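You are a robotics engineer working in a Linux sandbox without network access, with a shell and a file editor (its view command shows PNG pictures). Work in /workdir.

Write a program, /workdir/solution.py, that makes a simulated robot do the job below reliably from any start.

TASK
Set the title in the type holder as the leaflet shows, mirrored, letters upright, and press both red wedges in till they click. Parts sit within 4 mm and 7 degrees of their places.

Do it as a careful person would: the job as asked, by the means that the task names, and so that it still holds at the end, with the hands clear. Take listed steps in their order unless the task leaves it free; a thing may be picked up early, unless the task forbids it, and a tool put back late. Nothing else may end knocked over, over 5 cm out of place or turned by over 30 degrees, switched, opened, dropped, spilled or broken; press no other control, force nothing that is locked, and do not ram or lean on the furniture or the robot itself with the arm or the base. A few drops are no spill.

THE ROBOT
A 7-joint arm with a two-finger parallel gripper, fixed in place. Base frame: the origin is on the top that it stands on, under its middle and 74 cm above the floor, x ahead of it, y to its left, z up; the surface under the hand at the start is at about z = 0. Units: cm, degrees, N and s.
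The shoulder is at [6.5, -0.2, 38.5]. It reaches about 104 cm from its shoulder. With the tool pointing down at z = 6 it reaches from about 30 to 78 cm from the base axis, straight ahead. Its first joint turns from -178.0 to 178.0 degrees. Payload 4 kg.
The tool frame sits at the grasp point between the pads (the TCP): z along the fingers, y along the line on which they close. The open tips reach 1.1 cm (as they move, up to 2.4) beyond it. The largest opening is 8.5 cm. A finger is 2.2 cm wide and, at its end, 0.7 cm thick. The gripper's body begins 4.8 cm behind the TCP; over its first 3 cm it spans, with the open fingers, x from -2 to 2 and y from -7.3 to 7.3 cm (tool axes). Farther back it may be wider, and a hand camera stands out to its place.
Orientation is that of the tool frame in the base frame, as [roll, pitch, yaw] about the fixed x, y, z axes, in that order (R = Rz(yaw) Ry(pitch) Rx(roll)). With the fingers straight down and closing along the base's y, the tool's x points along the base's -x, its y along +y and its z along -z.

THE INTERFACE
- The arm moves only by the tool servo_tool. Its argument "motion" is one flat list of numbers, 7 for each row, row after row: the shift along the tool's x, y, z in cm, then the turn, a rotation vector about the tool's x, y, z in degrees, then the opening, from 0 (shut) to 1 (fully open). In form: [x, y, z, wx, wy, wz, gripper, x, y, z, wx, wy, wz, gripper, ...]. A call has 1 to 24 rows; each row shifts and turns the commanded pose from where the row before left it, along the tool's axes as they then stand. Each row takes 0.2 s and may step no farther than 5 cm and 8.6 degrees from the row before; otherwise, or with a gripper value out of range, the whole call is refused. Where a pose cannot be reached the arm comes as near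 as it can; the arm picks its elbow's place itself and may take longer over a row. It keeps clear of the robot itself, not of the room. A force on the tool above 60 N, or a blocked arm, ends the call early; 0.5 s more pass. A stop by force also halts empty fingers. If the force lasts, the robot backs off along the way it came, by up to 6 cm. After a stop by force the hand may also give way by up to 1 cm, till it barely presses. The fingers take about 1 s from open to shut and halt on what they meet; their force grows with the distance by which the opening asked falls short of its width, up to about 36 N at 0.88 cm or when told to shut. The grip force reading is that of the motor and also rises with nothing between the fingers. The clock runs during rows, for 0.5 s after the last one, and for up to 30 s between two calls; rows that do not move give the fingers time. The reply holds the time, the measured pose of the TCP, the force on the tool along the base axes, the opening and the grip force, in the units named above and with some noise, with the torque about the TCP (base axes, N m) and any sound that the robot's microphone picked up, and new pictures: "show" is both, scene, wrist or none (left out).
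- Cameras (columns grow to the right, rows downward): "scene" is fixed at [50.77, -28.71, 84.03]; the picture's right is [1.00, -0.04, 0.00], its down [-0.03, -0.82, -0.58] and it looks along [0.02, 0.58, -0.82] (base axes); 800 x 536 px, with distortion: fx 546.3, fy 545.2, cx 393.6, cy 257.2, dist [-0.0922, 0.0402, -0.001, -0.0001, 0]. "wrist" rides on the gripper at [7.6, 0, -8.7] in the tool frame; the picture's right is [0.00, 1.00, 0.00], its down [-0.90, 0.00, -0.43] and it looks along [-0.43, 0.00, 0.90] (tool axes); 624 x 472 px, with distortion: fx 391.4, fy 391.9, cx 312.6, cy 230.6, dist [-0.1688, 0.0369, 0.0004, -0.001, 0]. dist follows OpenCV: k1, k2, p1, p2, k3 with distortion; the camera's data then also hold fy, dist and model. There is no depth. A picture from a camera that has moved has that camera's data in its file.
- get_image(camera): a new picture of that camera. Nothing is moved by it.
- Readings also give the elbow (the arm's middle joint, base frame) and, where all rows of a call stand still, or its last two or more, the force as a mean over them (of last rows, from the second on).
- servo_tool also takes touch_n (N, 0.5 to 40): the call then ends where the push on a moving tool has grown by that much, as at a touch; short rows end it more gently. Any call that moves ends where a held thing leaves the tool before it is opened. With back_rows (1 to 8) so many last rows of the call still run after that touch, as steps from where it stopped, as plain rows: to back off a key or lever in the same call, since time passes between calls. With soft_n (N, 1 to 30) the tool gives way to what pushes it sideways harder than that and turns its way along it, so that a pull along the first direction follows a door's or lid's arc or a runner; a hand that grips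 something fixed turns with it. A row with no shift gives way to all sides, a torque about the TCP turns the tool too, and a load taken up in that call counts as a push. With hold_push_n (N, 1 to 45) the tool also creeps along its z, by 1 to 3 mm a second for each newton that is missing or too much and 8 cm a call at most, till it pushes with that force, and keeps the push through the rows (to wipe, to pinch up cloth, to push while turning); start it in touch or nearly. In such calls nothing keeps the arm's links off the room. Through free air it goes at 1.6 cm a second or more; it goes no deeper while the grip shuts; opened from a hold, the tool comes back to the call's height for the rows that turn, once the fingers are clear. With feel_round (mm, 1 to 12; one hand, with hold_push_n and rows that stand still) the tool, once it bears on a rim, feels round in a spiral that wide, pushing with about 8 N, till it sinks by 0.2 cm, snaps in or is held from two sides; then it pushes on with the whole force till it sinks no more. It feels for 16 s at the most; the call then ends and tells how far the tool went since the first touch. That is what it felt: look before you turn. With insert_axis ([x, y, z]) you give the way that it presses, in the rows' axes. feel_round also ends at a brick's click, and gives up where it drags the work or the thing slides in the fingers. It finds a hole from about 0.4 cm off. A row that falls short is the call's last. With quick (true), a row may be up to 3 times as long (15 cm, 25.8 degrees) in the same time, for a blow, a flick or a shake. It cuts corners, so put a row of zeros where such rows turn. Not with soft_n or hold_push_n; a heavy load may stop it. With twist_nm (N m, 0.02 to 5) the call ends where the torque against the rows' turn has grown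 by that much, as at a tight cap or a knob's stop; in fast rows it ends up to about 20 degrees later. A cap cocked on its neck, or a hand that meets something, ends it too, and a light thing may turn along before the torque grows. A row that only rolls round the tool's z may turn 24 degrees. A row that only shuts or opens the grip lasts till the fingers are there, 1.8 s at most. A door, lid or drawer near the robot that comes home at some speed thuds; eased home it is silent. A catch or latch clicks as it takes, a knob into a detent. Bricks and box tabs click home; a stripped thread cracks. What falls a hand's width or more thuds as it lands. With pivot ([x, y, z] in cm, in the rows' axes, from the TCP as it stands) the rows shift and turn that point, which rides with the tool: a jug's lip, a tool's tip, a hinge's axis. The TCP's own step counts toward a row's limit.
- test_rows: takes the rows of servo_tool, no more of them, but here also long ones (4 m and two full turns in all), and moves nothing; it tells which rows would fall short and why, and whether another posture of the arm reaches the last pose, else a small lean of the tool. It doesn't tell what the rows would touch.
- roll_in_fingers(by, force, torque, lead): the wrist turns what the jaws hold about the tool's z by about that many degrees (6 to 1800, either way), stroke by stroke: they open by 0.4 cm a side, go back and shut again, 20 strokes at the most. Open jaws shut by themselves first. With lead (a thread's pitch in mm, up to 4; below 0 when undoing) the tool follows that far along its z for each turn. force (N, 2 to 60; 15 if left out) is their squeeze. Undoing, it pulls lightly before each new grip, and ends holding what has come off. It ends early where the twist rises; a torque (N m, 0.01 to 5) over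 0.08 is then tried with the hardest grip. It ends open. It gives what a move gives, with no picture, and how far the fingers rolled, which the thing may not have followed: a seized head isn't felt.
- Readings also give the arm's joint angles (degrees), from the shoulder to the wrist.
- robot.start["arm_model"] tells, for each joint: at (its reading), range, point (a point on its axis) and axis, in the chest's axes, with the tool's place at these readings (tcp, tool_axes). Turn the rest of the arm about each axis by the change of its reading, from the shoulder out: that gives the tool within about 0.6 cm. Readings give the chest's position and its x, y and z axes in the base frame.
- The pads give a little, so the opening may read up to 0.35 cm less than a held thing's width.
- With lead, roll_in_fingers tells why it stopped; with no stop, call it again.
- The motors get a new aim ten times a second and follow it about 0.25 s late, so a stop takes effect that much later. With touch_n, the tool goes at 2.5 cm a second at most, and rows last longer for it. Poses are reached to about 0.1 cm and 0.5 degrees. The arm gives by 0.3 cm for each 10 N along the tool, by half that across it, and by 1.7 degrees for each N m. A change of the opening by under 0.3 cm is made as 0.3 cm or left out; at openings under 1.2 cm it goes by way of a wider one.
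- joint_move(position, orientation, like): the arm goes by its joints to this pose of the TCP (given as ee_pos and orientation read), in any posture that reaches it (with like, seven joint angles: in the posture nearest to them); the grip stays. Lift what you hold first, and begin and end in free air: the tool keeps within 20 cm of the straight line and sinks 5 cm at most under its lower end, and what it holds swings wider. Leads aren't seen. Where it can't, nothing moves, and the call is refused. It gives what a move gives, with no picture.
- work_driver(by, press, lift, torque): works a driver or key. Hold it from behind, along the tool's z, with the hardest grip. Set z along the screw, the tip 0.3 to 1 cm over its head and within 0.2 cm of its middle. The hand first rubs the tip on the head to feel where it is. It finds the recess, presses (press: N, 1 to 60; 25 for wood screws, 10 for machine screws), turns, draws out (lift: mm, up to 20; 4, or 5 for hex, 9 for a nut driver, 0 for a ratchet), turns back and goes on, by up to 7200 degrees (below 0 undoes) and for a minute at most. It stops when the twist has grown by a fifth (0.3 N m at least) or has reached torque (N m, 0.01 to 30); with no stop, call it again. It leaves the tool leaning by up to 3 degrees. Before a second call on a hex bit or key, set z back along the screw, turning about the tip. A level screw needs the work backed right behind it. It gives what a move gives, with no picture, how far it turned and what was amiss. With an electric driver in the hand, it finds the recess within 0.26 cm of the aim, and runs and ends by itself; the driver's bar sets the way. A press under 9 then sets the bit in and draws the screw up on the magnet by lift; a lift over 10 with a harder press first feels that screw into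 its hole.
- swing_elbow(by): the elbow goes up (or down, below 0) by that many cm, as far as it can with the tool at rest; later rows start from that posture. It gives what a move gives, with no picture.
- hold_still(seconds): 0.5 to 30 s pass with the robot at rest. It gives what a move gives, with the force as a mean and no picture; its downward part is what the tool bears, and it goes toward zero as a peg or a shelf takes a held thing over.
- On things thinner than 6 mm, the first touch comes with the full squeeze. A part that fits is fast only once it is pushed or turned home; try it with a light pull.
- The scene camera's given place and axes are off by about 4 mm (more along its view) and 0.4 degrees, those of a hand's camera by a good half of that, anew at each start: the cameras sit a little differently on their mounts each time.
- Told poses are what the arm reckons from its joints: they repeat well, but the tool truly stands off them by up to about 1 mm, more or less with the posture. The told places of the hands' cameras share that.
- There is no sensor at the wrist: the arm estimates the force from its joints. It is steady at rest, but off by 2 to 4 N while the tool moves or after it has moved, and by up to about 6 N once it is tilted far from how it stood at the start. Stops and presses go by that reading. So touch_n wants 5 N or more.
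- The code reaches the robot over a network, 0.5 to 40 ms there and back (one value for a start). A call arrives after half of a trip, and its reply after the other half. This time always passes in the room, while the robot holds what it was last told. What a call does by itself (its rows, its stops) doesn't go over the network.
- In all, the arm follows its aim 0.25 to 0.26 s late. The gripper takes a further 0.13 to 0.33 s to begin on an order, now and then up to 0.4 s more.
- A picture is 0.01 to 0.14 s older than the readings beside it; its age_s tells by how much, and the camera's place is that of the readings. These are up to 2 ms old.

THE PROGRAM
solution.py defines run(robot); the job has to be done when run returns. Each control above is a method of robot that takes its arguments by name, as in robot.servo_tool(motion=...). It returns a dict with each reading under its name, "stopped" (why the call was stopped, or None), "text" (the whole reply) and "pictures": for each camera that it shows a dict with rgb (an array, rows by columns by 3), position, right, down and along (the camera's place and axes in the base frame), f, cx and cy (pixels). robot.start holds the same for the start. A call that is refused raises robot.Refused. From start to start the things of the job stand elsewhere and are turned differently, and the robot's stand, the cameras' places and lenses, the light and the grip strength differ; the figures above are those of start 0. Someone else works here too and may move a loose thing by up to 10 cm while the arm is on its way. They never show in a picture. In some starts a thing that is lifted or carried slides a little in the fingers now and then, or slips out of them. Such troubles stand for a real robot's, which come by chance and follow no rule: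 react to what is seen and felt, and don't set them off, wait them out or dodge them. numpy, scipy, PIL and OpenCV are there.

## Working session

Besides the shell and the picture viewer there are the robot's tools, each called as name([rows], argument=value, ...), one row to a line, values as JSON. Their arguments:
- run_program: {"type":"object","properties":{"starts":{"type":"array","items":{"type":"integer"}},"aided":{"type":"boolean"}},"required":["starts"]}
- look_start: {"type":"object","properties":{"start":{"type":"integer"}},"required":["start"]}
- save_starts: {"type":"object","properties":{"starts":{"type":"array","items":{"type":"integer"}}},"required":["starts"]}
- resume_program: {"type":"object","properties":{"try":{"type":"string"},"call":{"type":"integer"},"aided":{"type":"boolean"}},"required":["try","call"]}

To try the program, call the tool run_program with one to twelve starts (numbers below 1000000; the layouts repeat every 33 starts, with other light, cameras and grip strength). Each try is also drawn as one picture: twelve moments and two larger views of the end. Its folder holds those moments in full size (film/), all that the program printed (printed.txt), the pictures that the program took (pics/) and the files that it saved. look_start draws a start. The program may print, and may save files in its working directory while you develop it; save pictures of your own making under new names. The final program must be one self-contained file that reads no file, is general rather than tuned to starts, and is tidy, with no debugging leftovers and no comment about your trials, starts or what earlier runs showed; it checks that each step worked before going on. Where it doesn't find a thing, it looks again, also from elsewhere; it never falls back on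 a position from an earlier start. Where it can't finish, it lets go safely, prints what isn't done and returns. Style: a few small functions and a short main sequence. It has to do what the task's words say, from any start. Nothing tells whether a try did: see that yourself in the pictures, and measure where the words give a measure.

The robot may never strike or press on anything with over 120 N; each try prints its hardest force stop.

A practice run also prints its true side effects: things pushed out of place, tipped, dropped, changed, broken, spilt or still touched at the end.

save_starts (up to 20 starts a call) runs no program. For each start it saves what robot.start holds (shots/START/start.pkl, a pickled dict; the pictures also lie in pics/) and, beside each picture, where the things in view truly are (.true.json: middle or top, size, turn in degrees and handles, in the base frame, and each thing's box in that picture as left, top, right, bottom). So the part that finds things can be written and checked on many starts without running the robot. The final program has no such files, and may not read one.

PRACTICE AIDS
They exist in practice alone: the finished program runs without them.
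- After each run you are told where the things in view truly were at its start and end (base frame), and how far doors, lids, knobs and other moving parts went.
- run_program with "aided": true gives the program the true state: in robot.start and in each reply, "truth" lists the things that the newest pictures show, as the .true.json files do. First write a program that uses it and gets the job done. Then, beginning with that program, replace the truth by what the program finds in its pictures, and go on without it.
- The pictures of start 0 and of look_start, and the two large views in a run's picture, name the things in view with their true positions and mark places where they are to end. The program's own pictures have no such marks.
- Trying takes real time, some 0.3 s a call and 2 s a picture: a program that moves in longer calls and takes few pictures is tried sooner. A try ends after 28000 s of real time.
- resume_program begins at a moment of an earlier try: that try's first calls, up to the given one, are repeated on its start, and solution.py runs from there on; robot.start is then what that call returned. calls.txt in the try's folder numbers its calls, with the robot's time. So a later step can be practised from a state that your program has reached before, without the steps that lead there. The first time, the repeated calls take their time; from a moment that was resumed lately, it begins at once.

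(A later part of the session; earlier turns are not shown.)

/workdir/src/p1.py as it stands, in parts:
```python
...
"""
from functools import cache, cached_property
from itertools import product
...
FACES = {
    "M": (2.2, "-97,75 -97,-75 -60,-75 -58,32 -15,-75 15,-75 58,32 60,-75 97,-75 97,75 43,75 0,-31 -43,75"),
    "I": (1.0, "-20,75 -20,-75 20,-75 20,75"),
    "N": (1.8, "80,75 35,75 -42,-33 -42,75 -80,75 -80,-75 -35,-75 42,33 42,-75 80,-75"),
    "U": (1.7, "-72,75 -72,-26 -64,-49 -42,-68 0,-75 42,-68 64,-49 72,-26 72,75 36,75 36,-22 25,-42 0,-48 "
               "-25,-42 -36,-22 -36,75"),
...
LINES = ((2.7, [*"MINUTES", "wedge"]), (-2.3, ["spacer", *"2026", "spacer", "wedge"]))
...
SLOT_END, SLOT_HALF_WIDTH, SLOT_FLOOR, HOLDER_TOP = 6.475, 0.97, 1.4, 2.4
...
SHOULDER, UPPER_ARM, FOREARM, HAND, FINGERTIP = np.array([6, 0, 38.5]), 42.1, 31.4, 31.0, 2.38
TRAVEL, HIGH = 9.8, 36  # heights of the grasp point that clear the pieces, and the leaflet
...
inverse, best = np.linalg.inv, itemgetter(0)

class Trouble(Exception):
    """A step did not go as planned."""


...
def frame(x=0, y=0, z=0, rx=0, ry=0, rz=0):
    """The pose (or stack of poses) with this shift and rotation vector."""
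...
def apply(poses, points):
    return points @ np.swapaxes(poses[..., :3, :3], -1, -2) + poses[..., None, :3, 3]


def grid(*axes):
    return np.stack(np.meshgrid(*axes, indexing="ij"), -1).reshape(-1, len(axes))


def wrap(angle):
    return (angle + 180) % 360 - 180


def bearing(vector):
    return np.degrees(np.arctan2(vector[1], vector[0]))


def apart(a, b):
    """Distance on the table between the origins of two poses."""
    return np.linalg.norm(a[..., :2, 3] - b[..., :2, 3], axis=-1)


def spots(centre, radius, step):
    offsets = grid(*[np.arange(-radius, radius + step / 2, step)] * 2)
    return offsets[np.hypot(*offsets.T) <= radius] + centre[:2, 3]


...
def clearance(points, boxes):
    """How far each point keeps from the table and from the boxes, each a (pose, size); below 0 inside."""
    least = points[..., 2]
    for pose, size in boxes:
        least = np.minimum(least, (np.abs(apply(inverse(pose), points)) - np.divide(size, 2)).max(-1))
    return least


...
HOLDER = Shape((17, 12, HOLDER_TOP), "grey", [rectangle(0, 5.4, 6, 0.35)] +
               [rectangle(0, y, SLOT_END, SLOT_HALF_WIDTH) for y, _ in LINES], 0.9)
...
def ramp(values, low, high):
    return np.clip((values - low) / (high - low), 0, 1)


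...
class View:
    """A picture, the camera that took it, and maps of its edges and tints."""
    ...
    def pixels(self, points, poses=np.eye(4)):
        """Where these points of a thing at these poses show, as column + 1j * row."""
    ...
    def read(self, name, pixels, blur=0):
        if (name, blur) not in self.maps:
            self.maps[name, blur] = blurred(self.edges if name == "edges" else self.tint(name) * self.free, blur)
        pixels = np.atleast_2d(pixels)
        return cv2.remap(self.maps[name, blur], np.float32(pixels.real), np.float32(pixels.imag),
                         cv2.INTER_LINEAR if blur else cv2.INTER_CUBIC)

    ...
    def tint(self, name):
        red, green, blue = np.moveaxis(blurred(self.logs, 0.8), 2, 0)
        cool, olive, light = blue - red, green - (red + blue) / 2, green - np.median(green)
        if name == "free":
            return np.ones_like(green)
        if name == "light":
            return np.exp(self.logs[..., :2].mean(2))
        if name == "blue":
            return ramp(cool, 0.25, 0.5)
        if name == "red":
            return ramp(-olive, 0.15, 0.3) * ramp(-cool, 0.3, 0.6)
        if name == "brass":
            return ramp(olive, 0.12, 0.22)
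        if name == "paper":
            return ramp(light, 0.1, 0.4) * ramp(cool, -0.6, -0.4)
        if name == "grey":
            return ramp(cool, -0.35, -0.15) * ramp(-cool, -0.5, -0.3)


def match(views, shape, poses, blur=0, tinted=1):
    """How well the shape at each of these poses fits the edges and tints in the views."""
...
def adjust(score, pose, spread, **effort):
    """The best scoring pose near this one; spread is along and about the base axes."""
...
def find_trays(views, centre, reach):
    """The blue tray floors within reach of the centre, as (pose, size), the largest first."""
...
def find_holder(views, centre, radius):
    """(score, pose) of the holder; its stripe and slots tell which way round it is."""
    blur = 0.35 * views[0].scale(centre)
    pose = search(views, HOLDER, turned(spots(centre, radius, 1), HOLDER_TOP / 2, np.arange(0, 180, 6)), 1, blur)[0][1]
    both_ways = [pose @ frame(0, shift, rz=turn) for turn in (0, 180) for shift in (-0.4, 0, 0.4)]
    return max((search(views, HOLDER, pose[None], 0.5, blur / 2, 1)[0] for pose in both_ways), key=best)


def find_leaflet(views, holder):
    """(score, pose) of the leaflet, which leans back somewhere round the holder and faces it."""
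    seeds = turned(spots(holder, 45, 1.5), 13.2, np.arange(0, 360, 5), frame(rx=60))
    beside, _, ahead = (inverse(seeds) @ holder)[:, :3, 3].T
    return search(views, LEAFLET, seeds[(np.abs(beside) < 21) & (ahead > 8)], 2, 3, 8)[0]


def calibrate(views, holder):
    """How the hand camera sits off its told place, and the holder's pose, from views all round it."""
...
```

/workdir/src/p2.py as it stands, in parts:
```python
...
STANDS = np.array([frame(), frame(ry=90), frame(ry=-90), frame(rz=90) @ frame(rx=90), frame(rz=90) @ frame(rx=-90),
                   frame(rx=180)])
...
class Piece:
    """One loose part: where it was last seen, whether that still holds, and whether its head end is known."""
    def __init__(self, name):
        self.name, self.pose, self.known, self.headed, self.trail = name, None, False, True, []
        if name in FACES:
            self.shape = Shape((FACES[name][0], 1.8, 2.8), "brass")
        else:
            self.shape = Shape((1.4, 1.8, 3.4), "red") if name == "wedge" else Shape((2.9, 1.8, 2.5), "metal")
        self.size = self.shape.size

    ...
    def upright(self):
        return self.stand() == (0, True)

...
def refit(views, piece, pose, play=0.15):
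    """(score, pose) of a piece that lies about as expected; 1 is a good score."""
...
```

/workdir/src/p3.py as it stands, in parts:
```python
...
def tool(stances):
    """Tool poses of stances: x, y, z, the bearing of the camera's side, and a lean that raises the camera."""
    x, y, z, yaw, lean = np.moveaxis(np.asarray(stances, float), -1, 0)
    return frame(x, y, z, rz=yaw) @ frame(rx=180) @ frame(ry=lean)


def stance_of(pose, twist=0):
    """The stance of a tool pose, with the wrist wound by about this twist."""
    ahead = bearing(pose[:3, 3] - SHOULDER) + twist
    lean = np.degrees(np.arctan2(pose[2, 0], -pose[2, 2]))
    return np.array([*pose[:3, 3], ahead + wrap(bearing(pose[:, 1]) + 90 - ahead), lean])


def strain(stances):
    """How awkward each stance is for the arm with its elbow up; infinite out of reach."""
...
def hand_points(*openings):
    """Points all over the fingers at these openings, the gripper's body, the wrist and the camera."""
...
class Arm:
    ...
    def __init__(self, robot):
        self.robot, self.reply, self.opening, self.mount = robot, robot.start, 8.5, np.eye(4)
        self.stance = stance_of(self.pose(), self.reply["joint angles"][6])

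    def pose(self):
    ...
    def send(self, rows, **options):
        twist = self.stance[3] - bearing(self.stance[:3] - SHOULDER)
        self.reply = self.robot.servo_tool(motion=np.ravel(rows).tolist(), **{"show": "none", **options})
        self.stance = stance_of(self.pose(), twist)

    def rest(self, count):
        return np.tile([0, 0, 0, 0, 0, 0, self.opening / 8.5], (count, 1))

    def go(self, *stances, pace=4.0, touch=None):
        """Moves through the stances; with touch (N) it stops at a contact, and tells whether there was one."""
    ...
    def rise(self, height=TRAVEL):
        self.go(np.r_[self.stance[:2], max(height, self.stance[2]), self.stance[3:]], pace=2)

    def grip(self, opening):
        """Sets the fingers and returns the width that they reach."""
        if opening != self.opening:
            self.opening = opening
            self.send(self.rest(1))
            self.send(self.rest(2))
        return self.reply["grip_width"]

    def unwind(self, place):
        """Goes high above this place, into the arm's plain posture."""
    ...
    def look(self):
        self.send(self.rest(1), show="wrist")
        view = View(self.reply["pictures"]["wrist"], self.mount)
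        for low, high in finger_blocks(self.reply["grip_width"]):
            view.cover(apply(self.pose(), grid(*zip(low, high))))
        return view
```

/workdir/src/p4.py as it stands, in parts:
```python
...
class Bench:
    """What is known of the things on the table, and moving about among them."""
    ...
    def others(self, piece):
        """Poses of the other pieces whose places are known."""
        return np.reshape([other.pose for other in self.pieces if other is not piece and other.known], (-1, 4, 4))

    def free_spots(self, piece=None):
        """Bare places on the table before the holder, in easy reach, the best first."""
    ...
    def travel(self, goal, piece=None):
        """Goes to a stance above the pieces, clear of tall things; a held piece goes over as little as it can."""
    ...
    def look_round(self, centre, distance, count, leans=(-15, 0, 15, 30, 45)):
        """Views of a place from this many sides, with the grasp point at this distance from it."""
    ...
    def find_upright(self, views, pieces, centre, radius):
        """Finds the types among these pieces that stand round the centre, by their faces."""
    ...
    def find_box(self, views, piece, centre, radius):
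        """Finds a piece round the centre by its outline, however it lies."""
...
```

```bash
cd /workdir && sed -i 's/Shape((2.9, 1.8, 2.5), "metal")/Shape((2.95, 1.8, 2.5), "metal")/' src/p2.py && python - <<'E'
s=open('/workdir/src/p1.py').read()
s=s.replace('''        if name == "grey":''','''        if name == "metal":
            return ramp(cool, -0.3, -0.12) * np.maximum(ramp(-cool, -0.6, -0.4), ramp(light, 0.3, 0.6)) * ramp(light, -0.7, -0.3)
        if name == "grey":''')
open('/workdir/src/p1.py','w').write(s)
s=open('/workdir/src/p3.py').read()
s=s.replace('''self.opening, self.mount = robot, robot.start, 8.5, np.eye(4)
''','''self.opening, self.mount = robot, robot.start, 8.5, np.eye(4)
        self.held = None
''').replace('''        self.stance = stance_of(self.pose(), twist)

''','''        self.stance = stance_of(self.pose(), twist)
        if self.held is not None and self.reply["grip_width"] < 0.4:
            raise Trouble("the piece slipped out of the fingers")

''')
open('/workdir/src/p3.py','w').write(s)
E
cat >> src/p4.py <<'E'

    def confirm(self, views, piece, play=0.15):
        """Checks that a piece still lies where it is thought to, and measures it afresh."""
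        score, pose = refit(views, piece, piece.pose, play)
        piece.known = score > (0.85 if piece.name in FACES and piece.upright() else 0.55)
        if piece.known:
            piece.pose = pose
        return piece.known

    def survey(self, centre, radius, wanted=()):
        """Looks round a place, checks the pieces that should be there and looks for the wanted ones."""
        views = self.look_round(centre, 1.3 * radius, 3)
        seen = find_trays(views, centre, 30)
        self.trays = [next((new for new in seen if apart(new[0], old[0]) < 9 and new[1].prod() > 0.95 * old[1].prod()), old)
                      for old in self.trays]
        if apart(centre, self.holder) < radius + 5:
            self.check_holder(views)
        near = [piece for piece in self.pieces if piece.known and apart(piece.pose, centre) < radius - 1]
        missing = [piece for piece in near if not self.confirm(views, piece)]
        self.find_upright(views, [piece for piece in self.pieces if not piece.known], centre, radius)
        for piece in [*wanted, *missing]:
            if not piece.known:
                self.find_box(views, piece, centre, radius)

    def locate(self, piece):
        """Looks for a piece where it was last, then farther afield."""
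        places = [(pose, radius) for pose in piece.trail[:-3:-1] for radius in (8, 14)]
        places += [(pose, 8) for pose in self.red_spots if piece.name == "wedge" and (apart(self.others(piece), pose) > 2.5).all()]
        places += [(pose, 15) for pose, _ in self.trays] + [(self.holder, 15), (self.free_spots()[0], 15)]
        for centre, radius in places:
            if piece.known:
                return
            with suppress(Trouble):
                self.survey(centre, radius, [piece])
        if not piece.known:
            raise Trouble(f"the {piece.name} is nowhere to be seen")

    def check_holder(self, views):
        """Measures the holder afresh and tells whether it was where it should be."""
        pose = self.holder
        for blur, spread in ((2, 0.1), (0, 0.03)):
            pose = adjust(lambda poses: match(views, HOLDER, poses, blur, 0), pose, spread * np.array([1, 1, 0, 0, 0, 6]), rounds=8)
        if match(views, HOLDER, pose[None], 0.7, 0)[0] < 0.2:
            return False
        self.move_holder(pose)
        return True

    def move_holder(self, pose):
        for piece in self.pieces:
            if piece.known and apart(piece.pose, self.holder) < 7.5 and piece.pose[2, 3] > 2.5:
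                piece.pose = pose @ inverse(self.holder) @ piece.pose
        self.holder = pose

    def overviews(self):
        """The fixed camera's view of the table, then views with the hand's from high above."""
        yield [View(self.arm.robot.get_image(camera="scene")["pictures"]["scene"])]
        views = []
        for ahead in (-40, -10, 20, 50):
            self.arm.unwind(frame(rz=ahead) @ frame(50))
            self.arm.go(self.arm.stance + [0, 0, 12, 0, 25])
            views.append(self.arm.look())
        yield views

    def get_bearings(self):
        """Finds the trays, the holder, the leaflet and anything red, and calibrates the hand's camera."""
        self.arm.unwind(frame(50, -35))
        for views in self.overviews():
            self.trays = find_trays(views, frame(40), 70)[:2]
            if len(self.trays) == 2:
                score, self.holder = find_holder(views, (self.trays[0][0] + self.trays[1][0]) / 2, 18)
                sheet, self.leaflet = find_leaflet(views, self.holder)
                if score > 0.7 and sheet > 0.6:
                    break
        else:
            raise Trouble("the holder, the trays and the leaflet were not all found")
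        places = spots(self.holder, 55, 0.5)
        red = np.max([view.read("red", view.pixels(np.c_[places, places[:, 0] * 0 + 1])[:, None], 2)[:, 0] for view in views], 0)
        while red.max() > 0.4 and len(self.red_spots) < 6:
            spot, near = frame(*places[red.argmax()]), np.hypot(*(places - places[red.argmax()]).T) < 3
            self.red_spots += [spot] * bool(red[near].mean() < 0.6)
            red[near] = 0
        self.red_spots.sort(key=lambda spot: apart(spot, self.holder))
        for _ in range(3):
            self.holder = find_holder(self.look_round(self.holder, 22, 1, (0, 15)), self.holder, 12)[1]
            views = self.look_round(self.holder, 9, 4, (0,)) + self.look_round(self.holder, 18, 2, (15,))
            score, mount, holder = calibrate(views, self.holder)
            if score > 0.4:
                self.arm.mount, self.holder = mount, holder
                return
        raise Trouble("the holder could not be measured")
E
cat > src/p5.py <<'E'


# ---------------------------------------------------------------- handling

def grasp_options(piece, goals, leans):
    """(cost, width, levelled piece, goal, tool pose) of grasps that can take the piece to one of the goals."""
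    options = []
    for axis, side in product(range(3), (-1, 1)):
        across, level = side * piece.pose[:3, axis], piece.pose.copy()
        if abs(across[2]) > 0.72:
            continue
        level[:3, :3] = Rotation.align_vectors(across * [1, 1, 0], across)[0].as_matrix() @ level[:3, :3]
        for lean, (cost, goal) in product(leans, goals):
            start = tool([*level[:3, 3], bearing(across) + 90, lean])
            ends = np.array([stance_of(pose @ frame(z=-FINGERTIP)) for pose in (start, goal @ inverse(level) @ start)])
            if abs(goal[2, axis]) < 0.1 and -36 < ends[1, 4] < 63:
                cost += strain(ends).sum() + np.abs(ends[:, 4]).sum() / 50 + abs(ends[1, 3] - ends[0, 3]) / 400
                options.append((cost + 3 * abs(across[2]), axis, level, goal, start))
    return sorted((option for option in options if np.isfinite(option[0])), key=best)


def plan_grasp(bench, piece, goals, axes=(0, 1, 2)):
    """The grasp with the firmest hold and the most room, both where the piece lies and where it is to go."""
    shifts = grid(np.arange(-2, 2.01, 0.1), [0], np.arange(-1.6, 1.61, 0.1) - FINGERTIP)
    pad = grid(np.arange(-1.05, 1.1, 0.15), [0], FINGERTIP - np.arange(0.05, 3.5, 0.15))
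    obstacles, choice = bench.obstacles(piece), (-np.inf, None)
    for cost, axis, level, goal, start in grasp_options(piece, goals, (0, -10, 10, -20, 20, -30, 30, 40, 50, 60)):
        if 2.2 - cost < choice[0]:
            break
        if axis not in axes:
            continue
        inside = np.abs(apply(inverse(level) @ start, pad + shifts[:, None])) < piece.size / 2
        area = inside.all(2).sum(1) * 0.15 ** 2
        useful = shifts[area > 0.2]
        for extra in (1.4, 0.6):
            points, room = hand_points(piece.size[axis], piece.size[axis] + extra), 9
            for pose in (start, goal @ inverse(level) @ start):
                hand = apply(pose, points + [0, 0, -FINGERTIP])
                near = [box for box in obstacles if clearance(hand + [0, 0, 99], [(frame(z=99) @ box[0], box[1])]).min() < 3]
                close = points[clearance(hand, near) < max(3, clearance(hand, near).min() + 0.1)]
                room = np.minimum(room, clearance(apply(pose, close + useful[:, None]), near).min(1))
            value = np.minimum(area[area > 0.2], 2.2) + 0.3 * np.minimum(room, 0.5) - 12 * np.maximum(0.18 - room, 0)
            value = np.where(room > 0.02, value - cost - 0.15 - 0.5 * (extra < 1) - 0.05 * np.abs(useful[:, 0]), -np.inf)
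            if value.max() > choice[0]:
                grasp = start @ frame(*useful[value.argmax()])
                choice = value.max(), Grasp(inverse(grasp) @ level, inverse(piece.pose) @ grasp, piece.size[axis], extra, goal)
    return choice[1]


def raised(stance, height=TRAVEL):
    return np.r_[stance[:2], max(stance[2], height), stance[3:]]


def pick(bench, piece, grasp):
    """Has a last look at the piece, takes it and lifts it."""
    arm = bench.arm

    def stances():
        pose = piece.pose @ grasp.hand
        back = max(4, (TRAVEL - pose[2, 3]) / -pose[2, 2])
        return stance_of(pose @ frame(z=-back)), stance_of(pose)

    arm.grip(max(3.4, grasp.width + grasp.extra))
    bench.travel(stances()[0])
    if not bench.confirm([arm.look()], piece, 0.2):
        raise Trouble(f"the {piece.name} is no longer where it was")
    arm.grip(grasp.width + grasp.extra)
    above, around = stances()
    above[3] = around[3] = arm.stance[3] + wrap(around[3] - arm.stance[3])
    arm.go(above)
    if arm.go(around, pace=0.5, touch=8) and arm.stance[2] > around[2] + 0.4:
        raise Trouble("the fingers met something")
    held = grasp.held.copy()
    held[[0, 2], 3] += (inverse(arm.pose()) @ tool(around))[[0, 2], 3]
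    width = arm.grip(0)
    if abs(width - grasp.width) > 0.45:
        arm.grip(grasp.width + grasp.extra)
        raise Trouble(f"the fingers did not close on the {piece.name}")
    arm.held = held
    arm.rise()


def release(arm, piece, opening):
    piece.pose, arm.held = arm.pose() @ arm.held, None
    piece.trail.append(piece.pose)
    arm.grip(opening)
    arm.rise()


def put_down(bench, piece, goal):
    arm = bench.arm
    stance = stance_of(goal @ inverse(arm.held))
    bench.travel(raised(stance), piece)
    arm.go(stance + [0, 0, 1.2, 0, 0], pace=0.5, touch=7) or arm.go(stance, pace=0.25, touch=6)
    release(arm, piece, arm.reply["grip_width"] + 1.2)
    piece.known = False


def insert(bench, piece, place, gap):
    """Lowers the held piece into its slot, this gap short of its place, and slides it up to its neighbour."""
    arm = bench.arm

    def stance(x=0, y=0, z=0):
        aim = stance_of(bench.holder @ frame(x, y, z) @ place @ inverse(arm.held))
        return aim

    bench.travel(raised(stance(-gap)), piece)
    twist = arm.stance[3]
    view = arm.look()
    if not bench.check_holder([view]):
        raise Trouble("the holder is no longer where it was")
    expected = arm.pose() @ arm.held
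    expected = frame(*expected[:3, 3], rz=bearing(expected[:, 0]))
    score, seen = refit([view], piece, expected, 0.08)
    if apart(seen, expected) > 0.25:
        raise Trouble(f"the {piece.name} has slid in the fingers")

    def aim(x=0, y=0, z=0):
        result = stance(x, y, z)
        result[3] = twist + wrap(result[3] - twist)
        return result

    arm.go(raised(aim(-gap)))
    for x, y in ((0, 0), (0, 0.08), (0, -0.08), (-0.1, 0), (0.1, 0), (-0.1, 0.14), (-0.1, -0.14)):
        if not arm.go(aim(x - gap, y, 1.4), pace=0.5, touch=7):
            arm.go(aim(x - gap, y, 0.06), pace=0.2, touch=6)
        height = arm.stance[2] - aim()[2]
        if height < 0.55:
            break
        arm.go(arm.stance + [0, 0, 0.6, 0, 0])
    else:
        raise Trouble(f"the {piece.name} does not go into its slot")
    if gap:
        arm.go(aim(0, y, max(height, 0.08)), pace=0.15)
    release(arm, piece, 3.0)
    piece.pose = bench.holder @ place
    view = arm.look()
    bench.check_holder([view])
    bench.confirm([view], piece)


def press(bench, wedge):
    """Presses a wedge down with the shut fingertips, harder and harder, and tells whether it clicked."""
    arm = bench.arm
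    top = min((stance_of(wedge.pose @ frame(z=1.7 + FINGERTIP, rz=turn) @ frame(rx=180)) for turn in (0, 90, 180, 270)),
              key=lambda stance: abs(stance[3] - arm.stance[3]) / 200 + strain(stance))
    arm.grip(0)
    bench.travel(raised(top))
    resting = arm.reply["wrist_force"][2]
    arm.go(top - [0, 0, 0.5, 0, 0], pace=0.25, touch=6)
    clicked = arm.reply.get("heard") == "snap"
    for _ in range(20):
        if clicked or arm.reply["stopped"] and "as was asked" not in arm.reply["stopped"] or abs(arm.reply["wrist_force"][2] - resting) > 50:
            break
        arm.send(arm.rest(1) + [0, 0, 0.2, 0, 0, 0, 0])
        clicked = arm.reply.get("heard") == "snap"
    arm.go(raised(arm.stance, TRAVEL + 2), pace=2)
    arm.rise()
    return clicked


def let_go(bench, piece):
    """After trouble: sets down what is still held, and brings the hand up clear."""
    arm = bench.arm
    if arm.held is not None and arm.reply["grip_width"] < 0.4:
        piece.pose, arm.held = arm.pose() @ arm.held, None
        piece.trail.append(piece.pose)
    arm.rise()
    if arm.held is not None:
        pose, spot = arm.pose() @ arm.held, bench.free_spots(piece)[0]
        pose[:3, 3] = *spot[:2, 3], piece.height(pose) / 2
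        put_down(bench, piece, pose)


# ---------------------------------------------------------------- the job

def places_of(line):
    """(name, pose in the holder) of each piece of a line; the wedge takes the middle of what is left."""
    y, names = line
    edge, places = SLOT_END, []
    for name in names:
        width, _, height = Piece(name).size
        x = (edge - SLOT_END) / 2 if name == "wedge" else edge - 0.02 - width / 2
        places.append((name, frame(x, y, SLOT_FLOOR + (height - HOLDER_TOP) / 2)))
        edge = x - width / 2
    return places


PLACES = places_of(LINES[0]) + places_of(LINES[1])


def sits_at(bench, piece, place):
    if not piece.known or not piece.upright():
        return False
    off = inverse(bench.holder @ place) @ piece.pose
    lined_up = off[0, 0] if piece.name in FACES else abs(off[0, 0])
    return np.abs(off[:3, 3]).max() < 0.2 and lined_up > np.cos(np.radians(6))


def piece_for(bench, name, place):
    """The piece that sits at this place, or else the handiest one of its kind that sits at no other."""
    def rank(piece):
        if any(sits_at(bench, piece, other) for kind, other in PLACES if kind == name):
            return -1 if sits_at(bench, piece, place) else np.inf
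        return 0 if not piece.known else apart(piece.pose, bench.holder @ place) + 20 * (not piece.upright())
    return min((piece for piece in bench.pieces if piece.name == name), key=rank)


def staging(bench, piece, stands):
    """(cost, pose) of ways to set a piece down on a free spot, at best across the arm's reach."""
    spot = bench.free_spots(piece)[0]
    ahead = bearing(spot[:3, 3] - SHOULDER)
    return [(abs(abs(turn) - 90) / 90 * bool(stand), spot @ frame(z=piece.height(STANDS[stand]) / 2, rz=ahead + turn) @ STANDS[stand])
            for stand in stands for turn in range(-135, 181, 45)]


def advance(bench, piece, place):
    """One move towards its place: into the slot, or first onto a free spot and the right way up."""
    stand, flat = piece.stand()
    if piece.upright():
        turns = (0,) if piece.name in FACES else (0, 180)
        grasp = plan_grasp(bench, piece, [(0, bench.holder @ place @ frame(rz=turn)) for turn in turns], axes=(1,))
        if grasp:
            place = inverse(bench.holder) @ grasp.goal
            pick(bench, piece, grasp)
            return insert(bench, piece, place, 0 if piece.name == "wedge" else 0.4)
    staged = flat and apart(piece.pose, bench.free_spots(piece)[0]) < 8
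    for stands in ([0] * (piece.headed or staged), [1, 2, 3, 4] * (stand == 5), [stand]):
        grasp = stands and plan_grasp(bench, piece, staging(bench, piece, stands))
        if grasp:
            pick(bench, piece, grasp)
            return put_down(bench, piece, grasp.goal)
    raise Trouble(f"the {piece.name} cannot be grasped")


def set_line(bench, line):
    """Sets the pieces of a line one after another and presses its wedge; tells whether it clicked."""
    for _ in range(70):
        todo = [(name, place) for name, place in places_of(line) if not sits_at(bench, piece_for(bench, name, place), place)]
        name, place = (todo or places_of(line)[-1:])[0]
        piece = piece_for(bench, name, place)
        try:
            if not piece.known:
                bench.locate(piece)
            elif todo:
                advance(bench, piece, place)
            else:
                return press(bench, piece)
        except Trouble as trouble:
            print(f"{name}: {trouble}")
            piece.known = False
            for _ in range(3):
                with suppress(Trouble):
                    let_go(bench, piece)
                    break
    return False


def run(robot):
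    bench = Bench(robot)
    bench.get_bearings()
    for pose, _ in list(bench.trays):
        bench.survey(pose, 12, [piece for piece in bench.pieces if piece.name not in FACES])
    for line in LINES:
        print(set_line(bench, line))
    bench.arm.rise(25)
E
python - <<'E'
s=open('/workdir/src/p1.py').read()
s=s.replace("from functools","from collections import namedtuple\nfrom contextlib import suppress\nfrom functools",1)
s=s.replace('''class Trouble(''','''# held: the piece in the tool's axes; hand: the tool in the piece's; extra: opening beyond the width.
Grasp = namedtuple("Grasp", "held hand width extra goal")


class Trouble(''',1)
open('/workdir/src/p1.py','w').write(s)
E
cat > src/dev.py <<'E'


# ======== development wrapper (not part of the final program) ========
import pickle as _pk, time as _time, traceback as _tb, builtins as _b
np.set_printoptions(suppress=True, linewidth=200, precision=2)
_L = open('log.txt', 'w'); _S = dict(n=0, bench=None, truth={}, t0=_time.time())
def _log(*a):
    b = _S['bench']
    _b.print('[%4.0f v%d]' % (b.arm.reply['clock'] if b else 0, _S['n']), *a, file=_L, flush=True)
def print(*a):
    _b.print(*a); _log('PRINT', *a)
def _ps(p):
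    if p is None: return 'None'
    return '(%.2f %.2f %.2f y%.0f up%s)' % (*p[:3, 3], bearing(p[:, 0]), np.round(p[2, :3], 2).tolist() if p[2, 2] < .999 else '')
_N = {'2': 'two', '0': 'zero', '6': 'six'}
def _true(name, p):
    key = {'spacer': 'spacer block', 'wedge': 'locking wedge'}.get(name) or (' %s type' % _N.get(name, name.lower()))
    L = [t for t in _S['bench'].arm.reply.get('truth') or _S.get('last', []) if key in t['name']]
    if not L or p is None: return ''
    t = min(L, key=lambda t: np.linalg.norm(t['centre'] - p[:3, 3]))
    return 'TRUE d%s y%.0f t%d' % (np.array(t['centre']) - p[:3, 3], t['yaw'], t['tilt'])
def _wrap(owner, name, after):
    f = getattr(owner, name) if owner else globals()[name]
    def g(*a, **k):
        t0 = _time.time()
        try: r = f(*a, **k)
        except Trouble as e:
            _log(name, 'RAISED', str(e)[:70]); raise
        m = after(r, *a, **k)
        if m is not None: _log(name, m, '%.0fs' % (_time.time() - t0) if _time.time() - t0 > 3 else '')
        return r
    setattr(owner, name, g) if owner else globals().__setitem__(name, g)
def _look(v, arm):
    _S['n'] += 1; v.n = _S['n']; _S['last'] = arm.reply.get('truth') or []
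    b = _S['bench']; pic = dict(v.picture); pic['rgb'] = cv2.imencode('.png', pic['rgb'])[1]
    _pk.dump(dict(pic=pic, mount=arm.mount, tool=arm.pose(), width=arm.reply['grip_width'], held=arm.held, truth=arm.reply.get('truth'),
                  holder=b.holder, leaflet=b.leaflet, trays=b.trays, pieces=[(p.name, p.pose, p.known, p.headed) for p in b.pieces]), open('v%03d.pkl' % v.n, 'wb'))
_wrap(Arm, 'look', _look)
_wrap(Bench, '__init__', lambda r, b, robot: _S.update(bench=b))
_wrap(None, 'find_holder', lambda r, *a: '%.2f %s' % (r[0], _ps(r[1])))
_wrap(None, 'find_leaflet', lambda r, *a: '%.2f %s' % (r[0], _ps(r[1])))
_wrap(None, 'calibrate', lambda r, *a: '%.2f %s %s' % (r[0], r[1][:3, 3], _ps(r[2])))
_wrap(Bench, 'get_bearings', lambda r, b: 'red %s' % [np.round(s[:2, 3]).tolist() for s in b.red_spots])
_wrap(Bench, 'note', lambda r, b, v, p, pose: '%s %s headed=%s fit %.2f %s' % (p.name, _ps(p.pose), p.headed, match(v, p.shape, p.pose[None], .7)[0], _true(p.name, p.pose)))
_wrap(Bench, 'survey', lambda r, b, c, rad, w=(): '%s r%d lost: %s' % (c[:2, 3], rad, [p.name for p in b.pieces if not p.known]))
def _refit(r, views, piece, pose, play=.15):
    import sys
    who = sys._getframe(2).f_code.co_name
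    if who == 'find_upright' or (len(views) > 1 and r[0] > .9 and apart(r[1], pose) < .15): return
    return '%s %s %.2f d%s %.1f %s' % (who, piece.name, r[0], (inverse(pose) @ r[1])[:2, 3], bearing((inverse(pose) @ r[1])[:, 0]), _true(piece.name, r[1]))
_wrap(None, 'refit', _refit)
_wrap(Bench, 'move_holder', lambda r, b, pose: None)
_ch = Bench.check_holder
def _check(b, views):
    h = b.holder; r = _ch(b, views); d = inverse(h) @ b.holder
    _log('holder', r, '%.2f' % match(views, HOLDER, b.holder[None], .7, 0)[0], d[:2, 3], '%.2f' % bearing(d[:, 0])); return r
Bench.check_holder = _check
_wrap(None, 'plan_grasp', lambda r, b, p, *a, **k: '%s ' % p.name + ('None' if r is None else 'w%.1f+%.1f held%s %s -> %s' % (r.width, r.extra, r.held[:3, 3], stance_of(p.pose @ r.hand).round(), stance_of(r.goal @ inverse(r.held)).round())))
_wrap(None, 'pick', lambda r, b, p, g: '%s w%.2f J%s' % (p.name, b.arm.reply['grip_width'], np.round(b.arm.reply['joint angles']).astype(int)))
_wrap(None, 'put_down', lambda r, b, p, g: '%s %s' % (p.name, _ps(p.pose)))
_wrap(None, 'insert', lambda r, b, p, pl, gap: '%s known=%s off%s J%s' % (p.name, p.known, (inverse(b.holder @ pl) @ p.pose)[:3, 3], np.round(b.arm.reply['joint angles']).astype(int)))
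_wrap(None, 'press', lambda r, *a: r)
_wrap(Arm, 'go', lambda r, arm, *s, **k: 'touch %.2f above F%s' % (arm.stance[2] - s[-1][2], arm.reply['wrist_force']) if r else None)
_wrap(Arm, 'can_follow', lambda r, arm, s: None if r else 'NO %s from %s J%s' % (np.round(s).tolist(), arm.stance.round(), arm.reply['joint angles']))
_wrap(Arm, 'send', lambda r, arm, *a, **k: 'heard %s F%s' % (arm.reply['heard'], arm.reply['wrist_force']) if arm.reply.get('heard') else None)
_run = run
def run(robot):
    try: _run(robot)
    except Exception: _log(_tb.format_exc()); _b.print(_tb.format_exc()[-600:])
    _log('END real %.0fs' % (_time.time() - _S['t0']))
E
cat > build.sh <<'E'
#!/bin/bash
cd /workdir; cat src/p1.py src/p2.py src/p3.py src/p4.py src/p5.py > dev/core.py
if [ "$1" = final ]; then cp dev/core.py solution.py; else cat dev/core.py src/dev.py $1 > solution.py; fi
python -c "import ast;ast.parse(open('solution.py').read())" && wc -l dev/core.py
E
chmod +x build.sh; ./build.sh; cd /tmp && python -c "
exec(open('/workdir/dev/core.py').read())
print([(n,p[0,3].round(2)) for n,p in PLACES]); print(strain(np.array([[23,0,4.4,0,-20],[50,0,4,170,0],[93,0,3,0,30.]])))"
```

```text
1057 dev/core.py
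[('M', np.float64(5.36)), ('I', np.float64(3.74)), ('N', np.float64(2.32)), ('U', np.float64(0.55)), ('T', np.float64(-1.12)), ('E', np.float64(-2.69)), ('S', np.float64(-4.16)), ('wedge', np.float64(-5.67)), ('spacer', np.float64(4.98)), ('2', np.float64(2.88)), ('0', np.float64(1.57)), ('2', np.float64(0.25)), ('6', np.float64(-1.12)), ('spacer', np.float64(-3.37)), ('wedge', np.float64(-5.66))]
[0.7383976  1.02040816 0.75542989]
```

run_program(starts=[1], aided=true)

```text
start 1: the program ran to its end; ended at 30 s after 19 calls; force stops 0; side effects: none; picture: runs/010_start1/film.png
truly, at the start (base frame, cm): type holder middle [52.2, 11.2, 1.2], turned -59.0 degrees; letter m type middle [34.3, 5.7, 1.9], turned 48.0 degrees; letter i type middle [38.8, 1.4, 1.9], turned 51.0 degrees; letter n type middle [39.6, -6.7, 1.9], turned 48.0 degrees; letter u type middle [35.1, -2.4, 1.9], turned 49.0 degrees; letter t type middle [27.1, -1.8, 1.9], turned 51.0 degrees; letter e type middle [36.0, -10.4, 1.9], turned 42.0 degrees; letter s type middle [30.7, 1.9, 1.9], turned 42.0 degrees; spacer block middle [60.6, 32.8, 1.8], turned 49.0 degrees; figure two type middle [64.3, 36.5, 1.9], turned 51.0 degrees; figure zero type middle [65.9, 20.4, 1.9], turned 49.0 degrees; figure two type middle [65.1, 28.5, 1.9], turned 48.0 degrees; figure six type middle [57.0, 29.1, 1.9], turned 40.0 degrees; spacer block middle [68.7, 32.2, 1.8], turned 40.0 degrees; locking wedge middle [77.0, 35.4, 0.7], turned 80.0 degrees; locking wedge middle [73.2, 27.9, 2.2], turned 46.0 degrees
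truly, at the end (base frame, cm): type holder middle [52.2, 11.2, 1.2], turned -59.0 degrees; letter m type middle [34.3, 5.7, 1.9], turned 48.0 degrees; letter i type middle [38.8, 1.4, 1.9], turned 51.0 degrees; letter n type middle [39.6, -6.7, 1.9], turned 48.0 degrees; letter u type middle [35.1, -2.4, 1.9], turned 49.0 degrees; letter t type middle [27.1, -1.8, 1.9], turned 51.0 degrees; letter e type middle [36.0, -10.4, 1.9], turned 42.0 degrees; letter s type middle [30.7, 1.9, 1.9], turned 42.0 degrees; spacer block middle [60.6, 32.8, 1.8], turned 49.0 degrees; figure two type middle [64.3, 36.5, 1.9], turned 51.0 degrees; figure zero type middle [65.9, 20.4, 1.9], turned 49.0 degrees; figure two type middle [65.1, 28.5, 1.9], turned 48.0 degrees; figure six type middle [57.0, 29.1, 1.9], turned 40.0 degrees; spacer block middle [68.7, 32.2, 1.8], turned 40.0 degrees; locking wedge middle [77.0, 35.4, 0.7], turned 80.0 degrees; locking wedge middle [73.2, 27.9, 2.2], turned 46.0 degrees
Traceback (most recent call last):
  File "solution.py", line 1125, in run
    try: _run(robot)
         ~~~~^^^^^^^
  File "solution.py", line 1052, in run
    bench.get_bearings()
    ~~~~~~~~~~~~~~~~~~^^
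  File "solution.py", line 1083, in g
    try: r = f(*a, **k)
             ~^^^^^^^^^
  File "solution.py", line 776, in get_bearings
    raise Trouble("the holder, the trays and the leaflet were not all found")
<run_path>.Trouble: the holder, the trays and the leaflet were not all found
```

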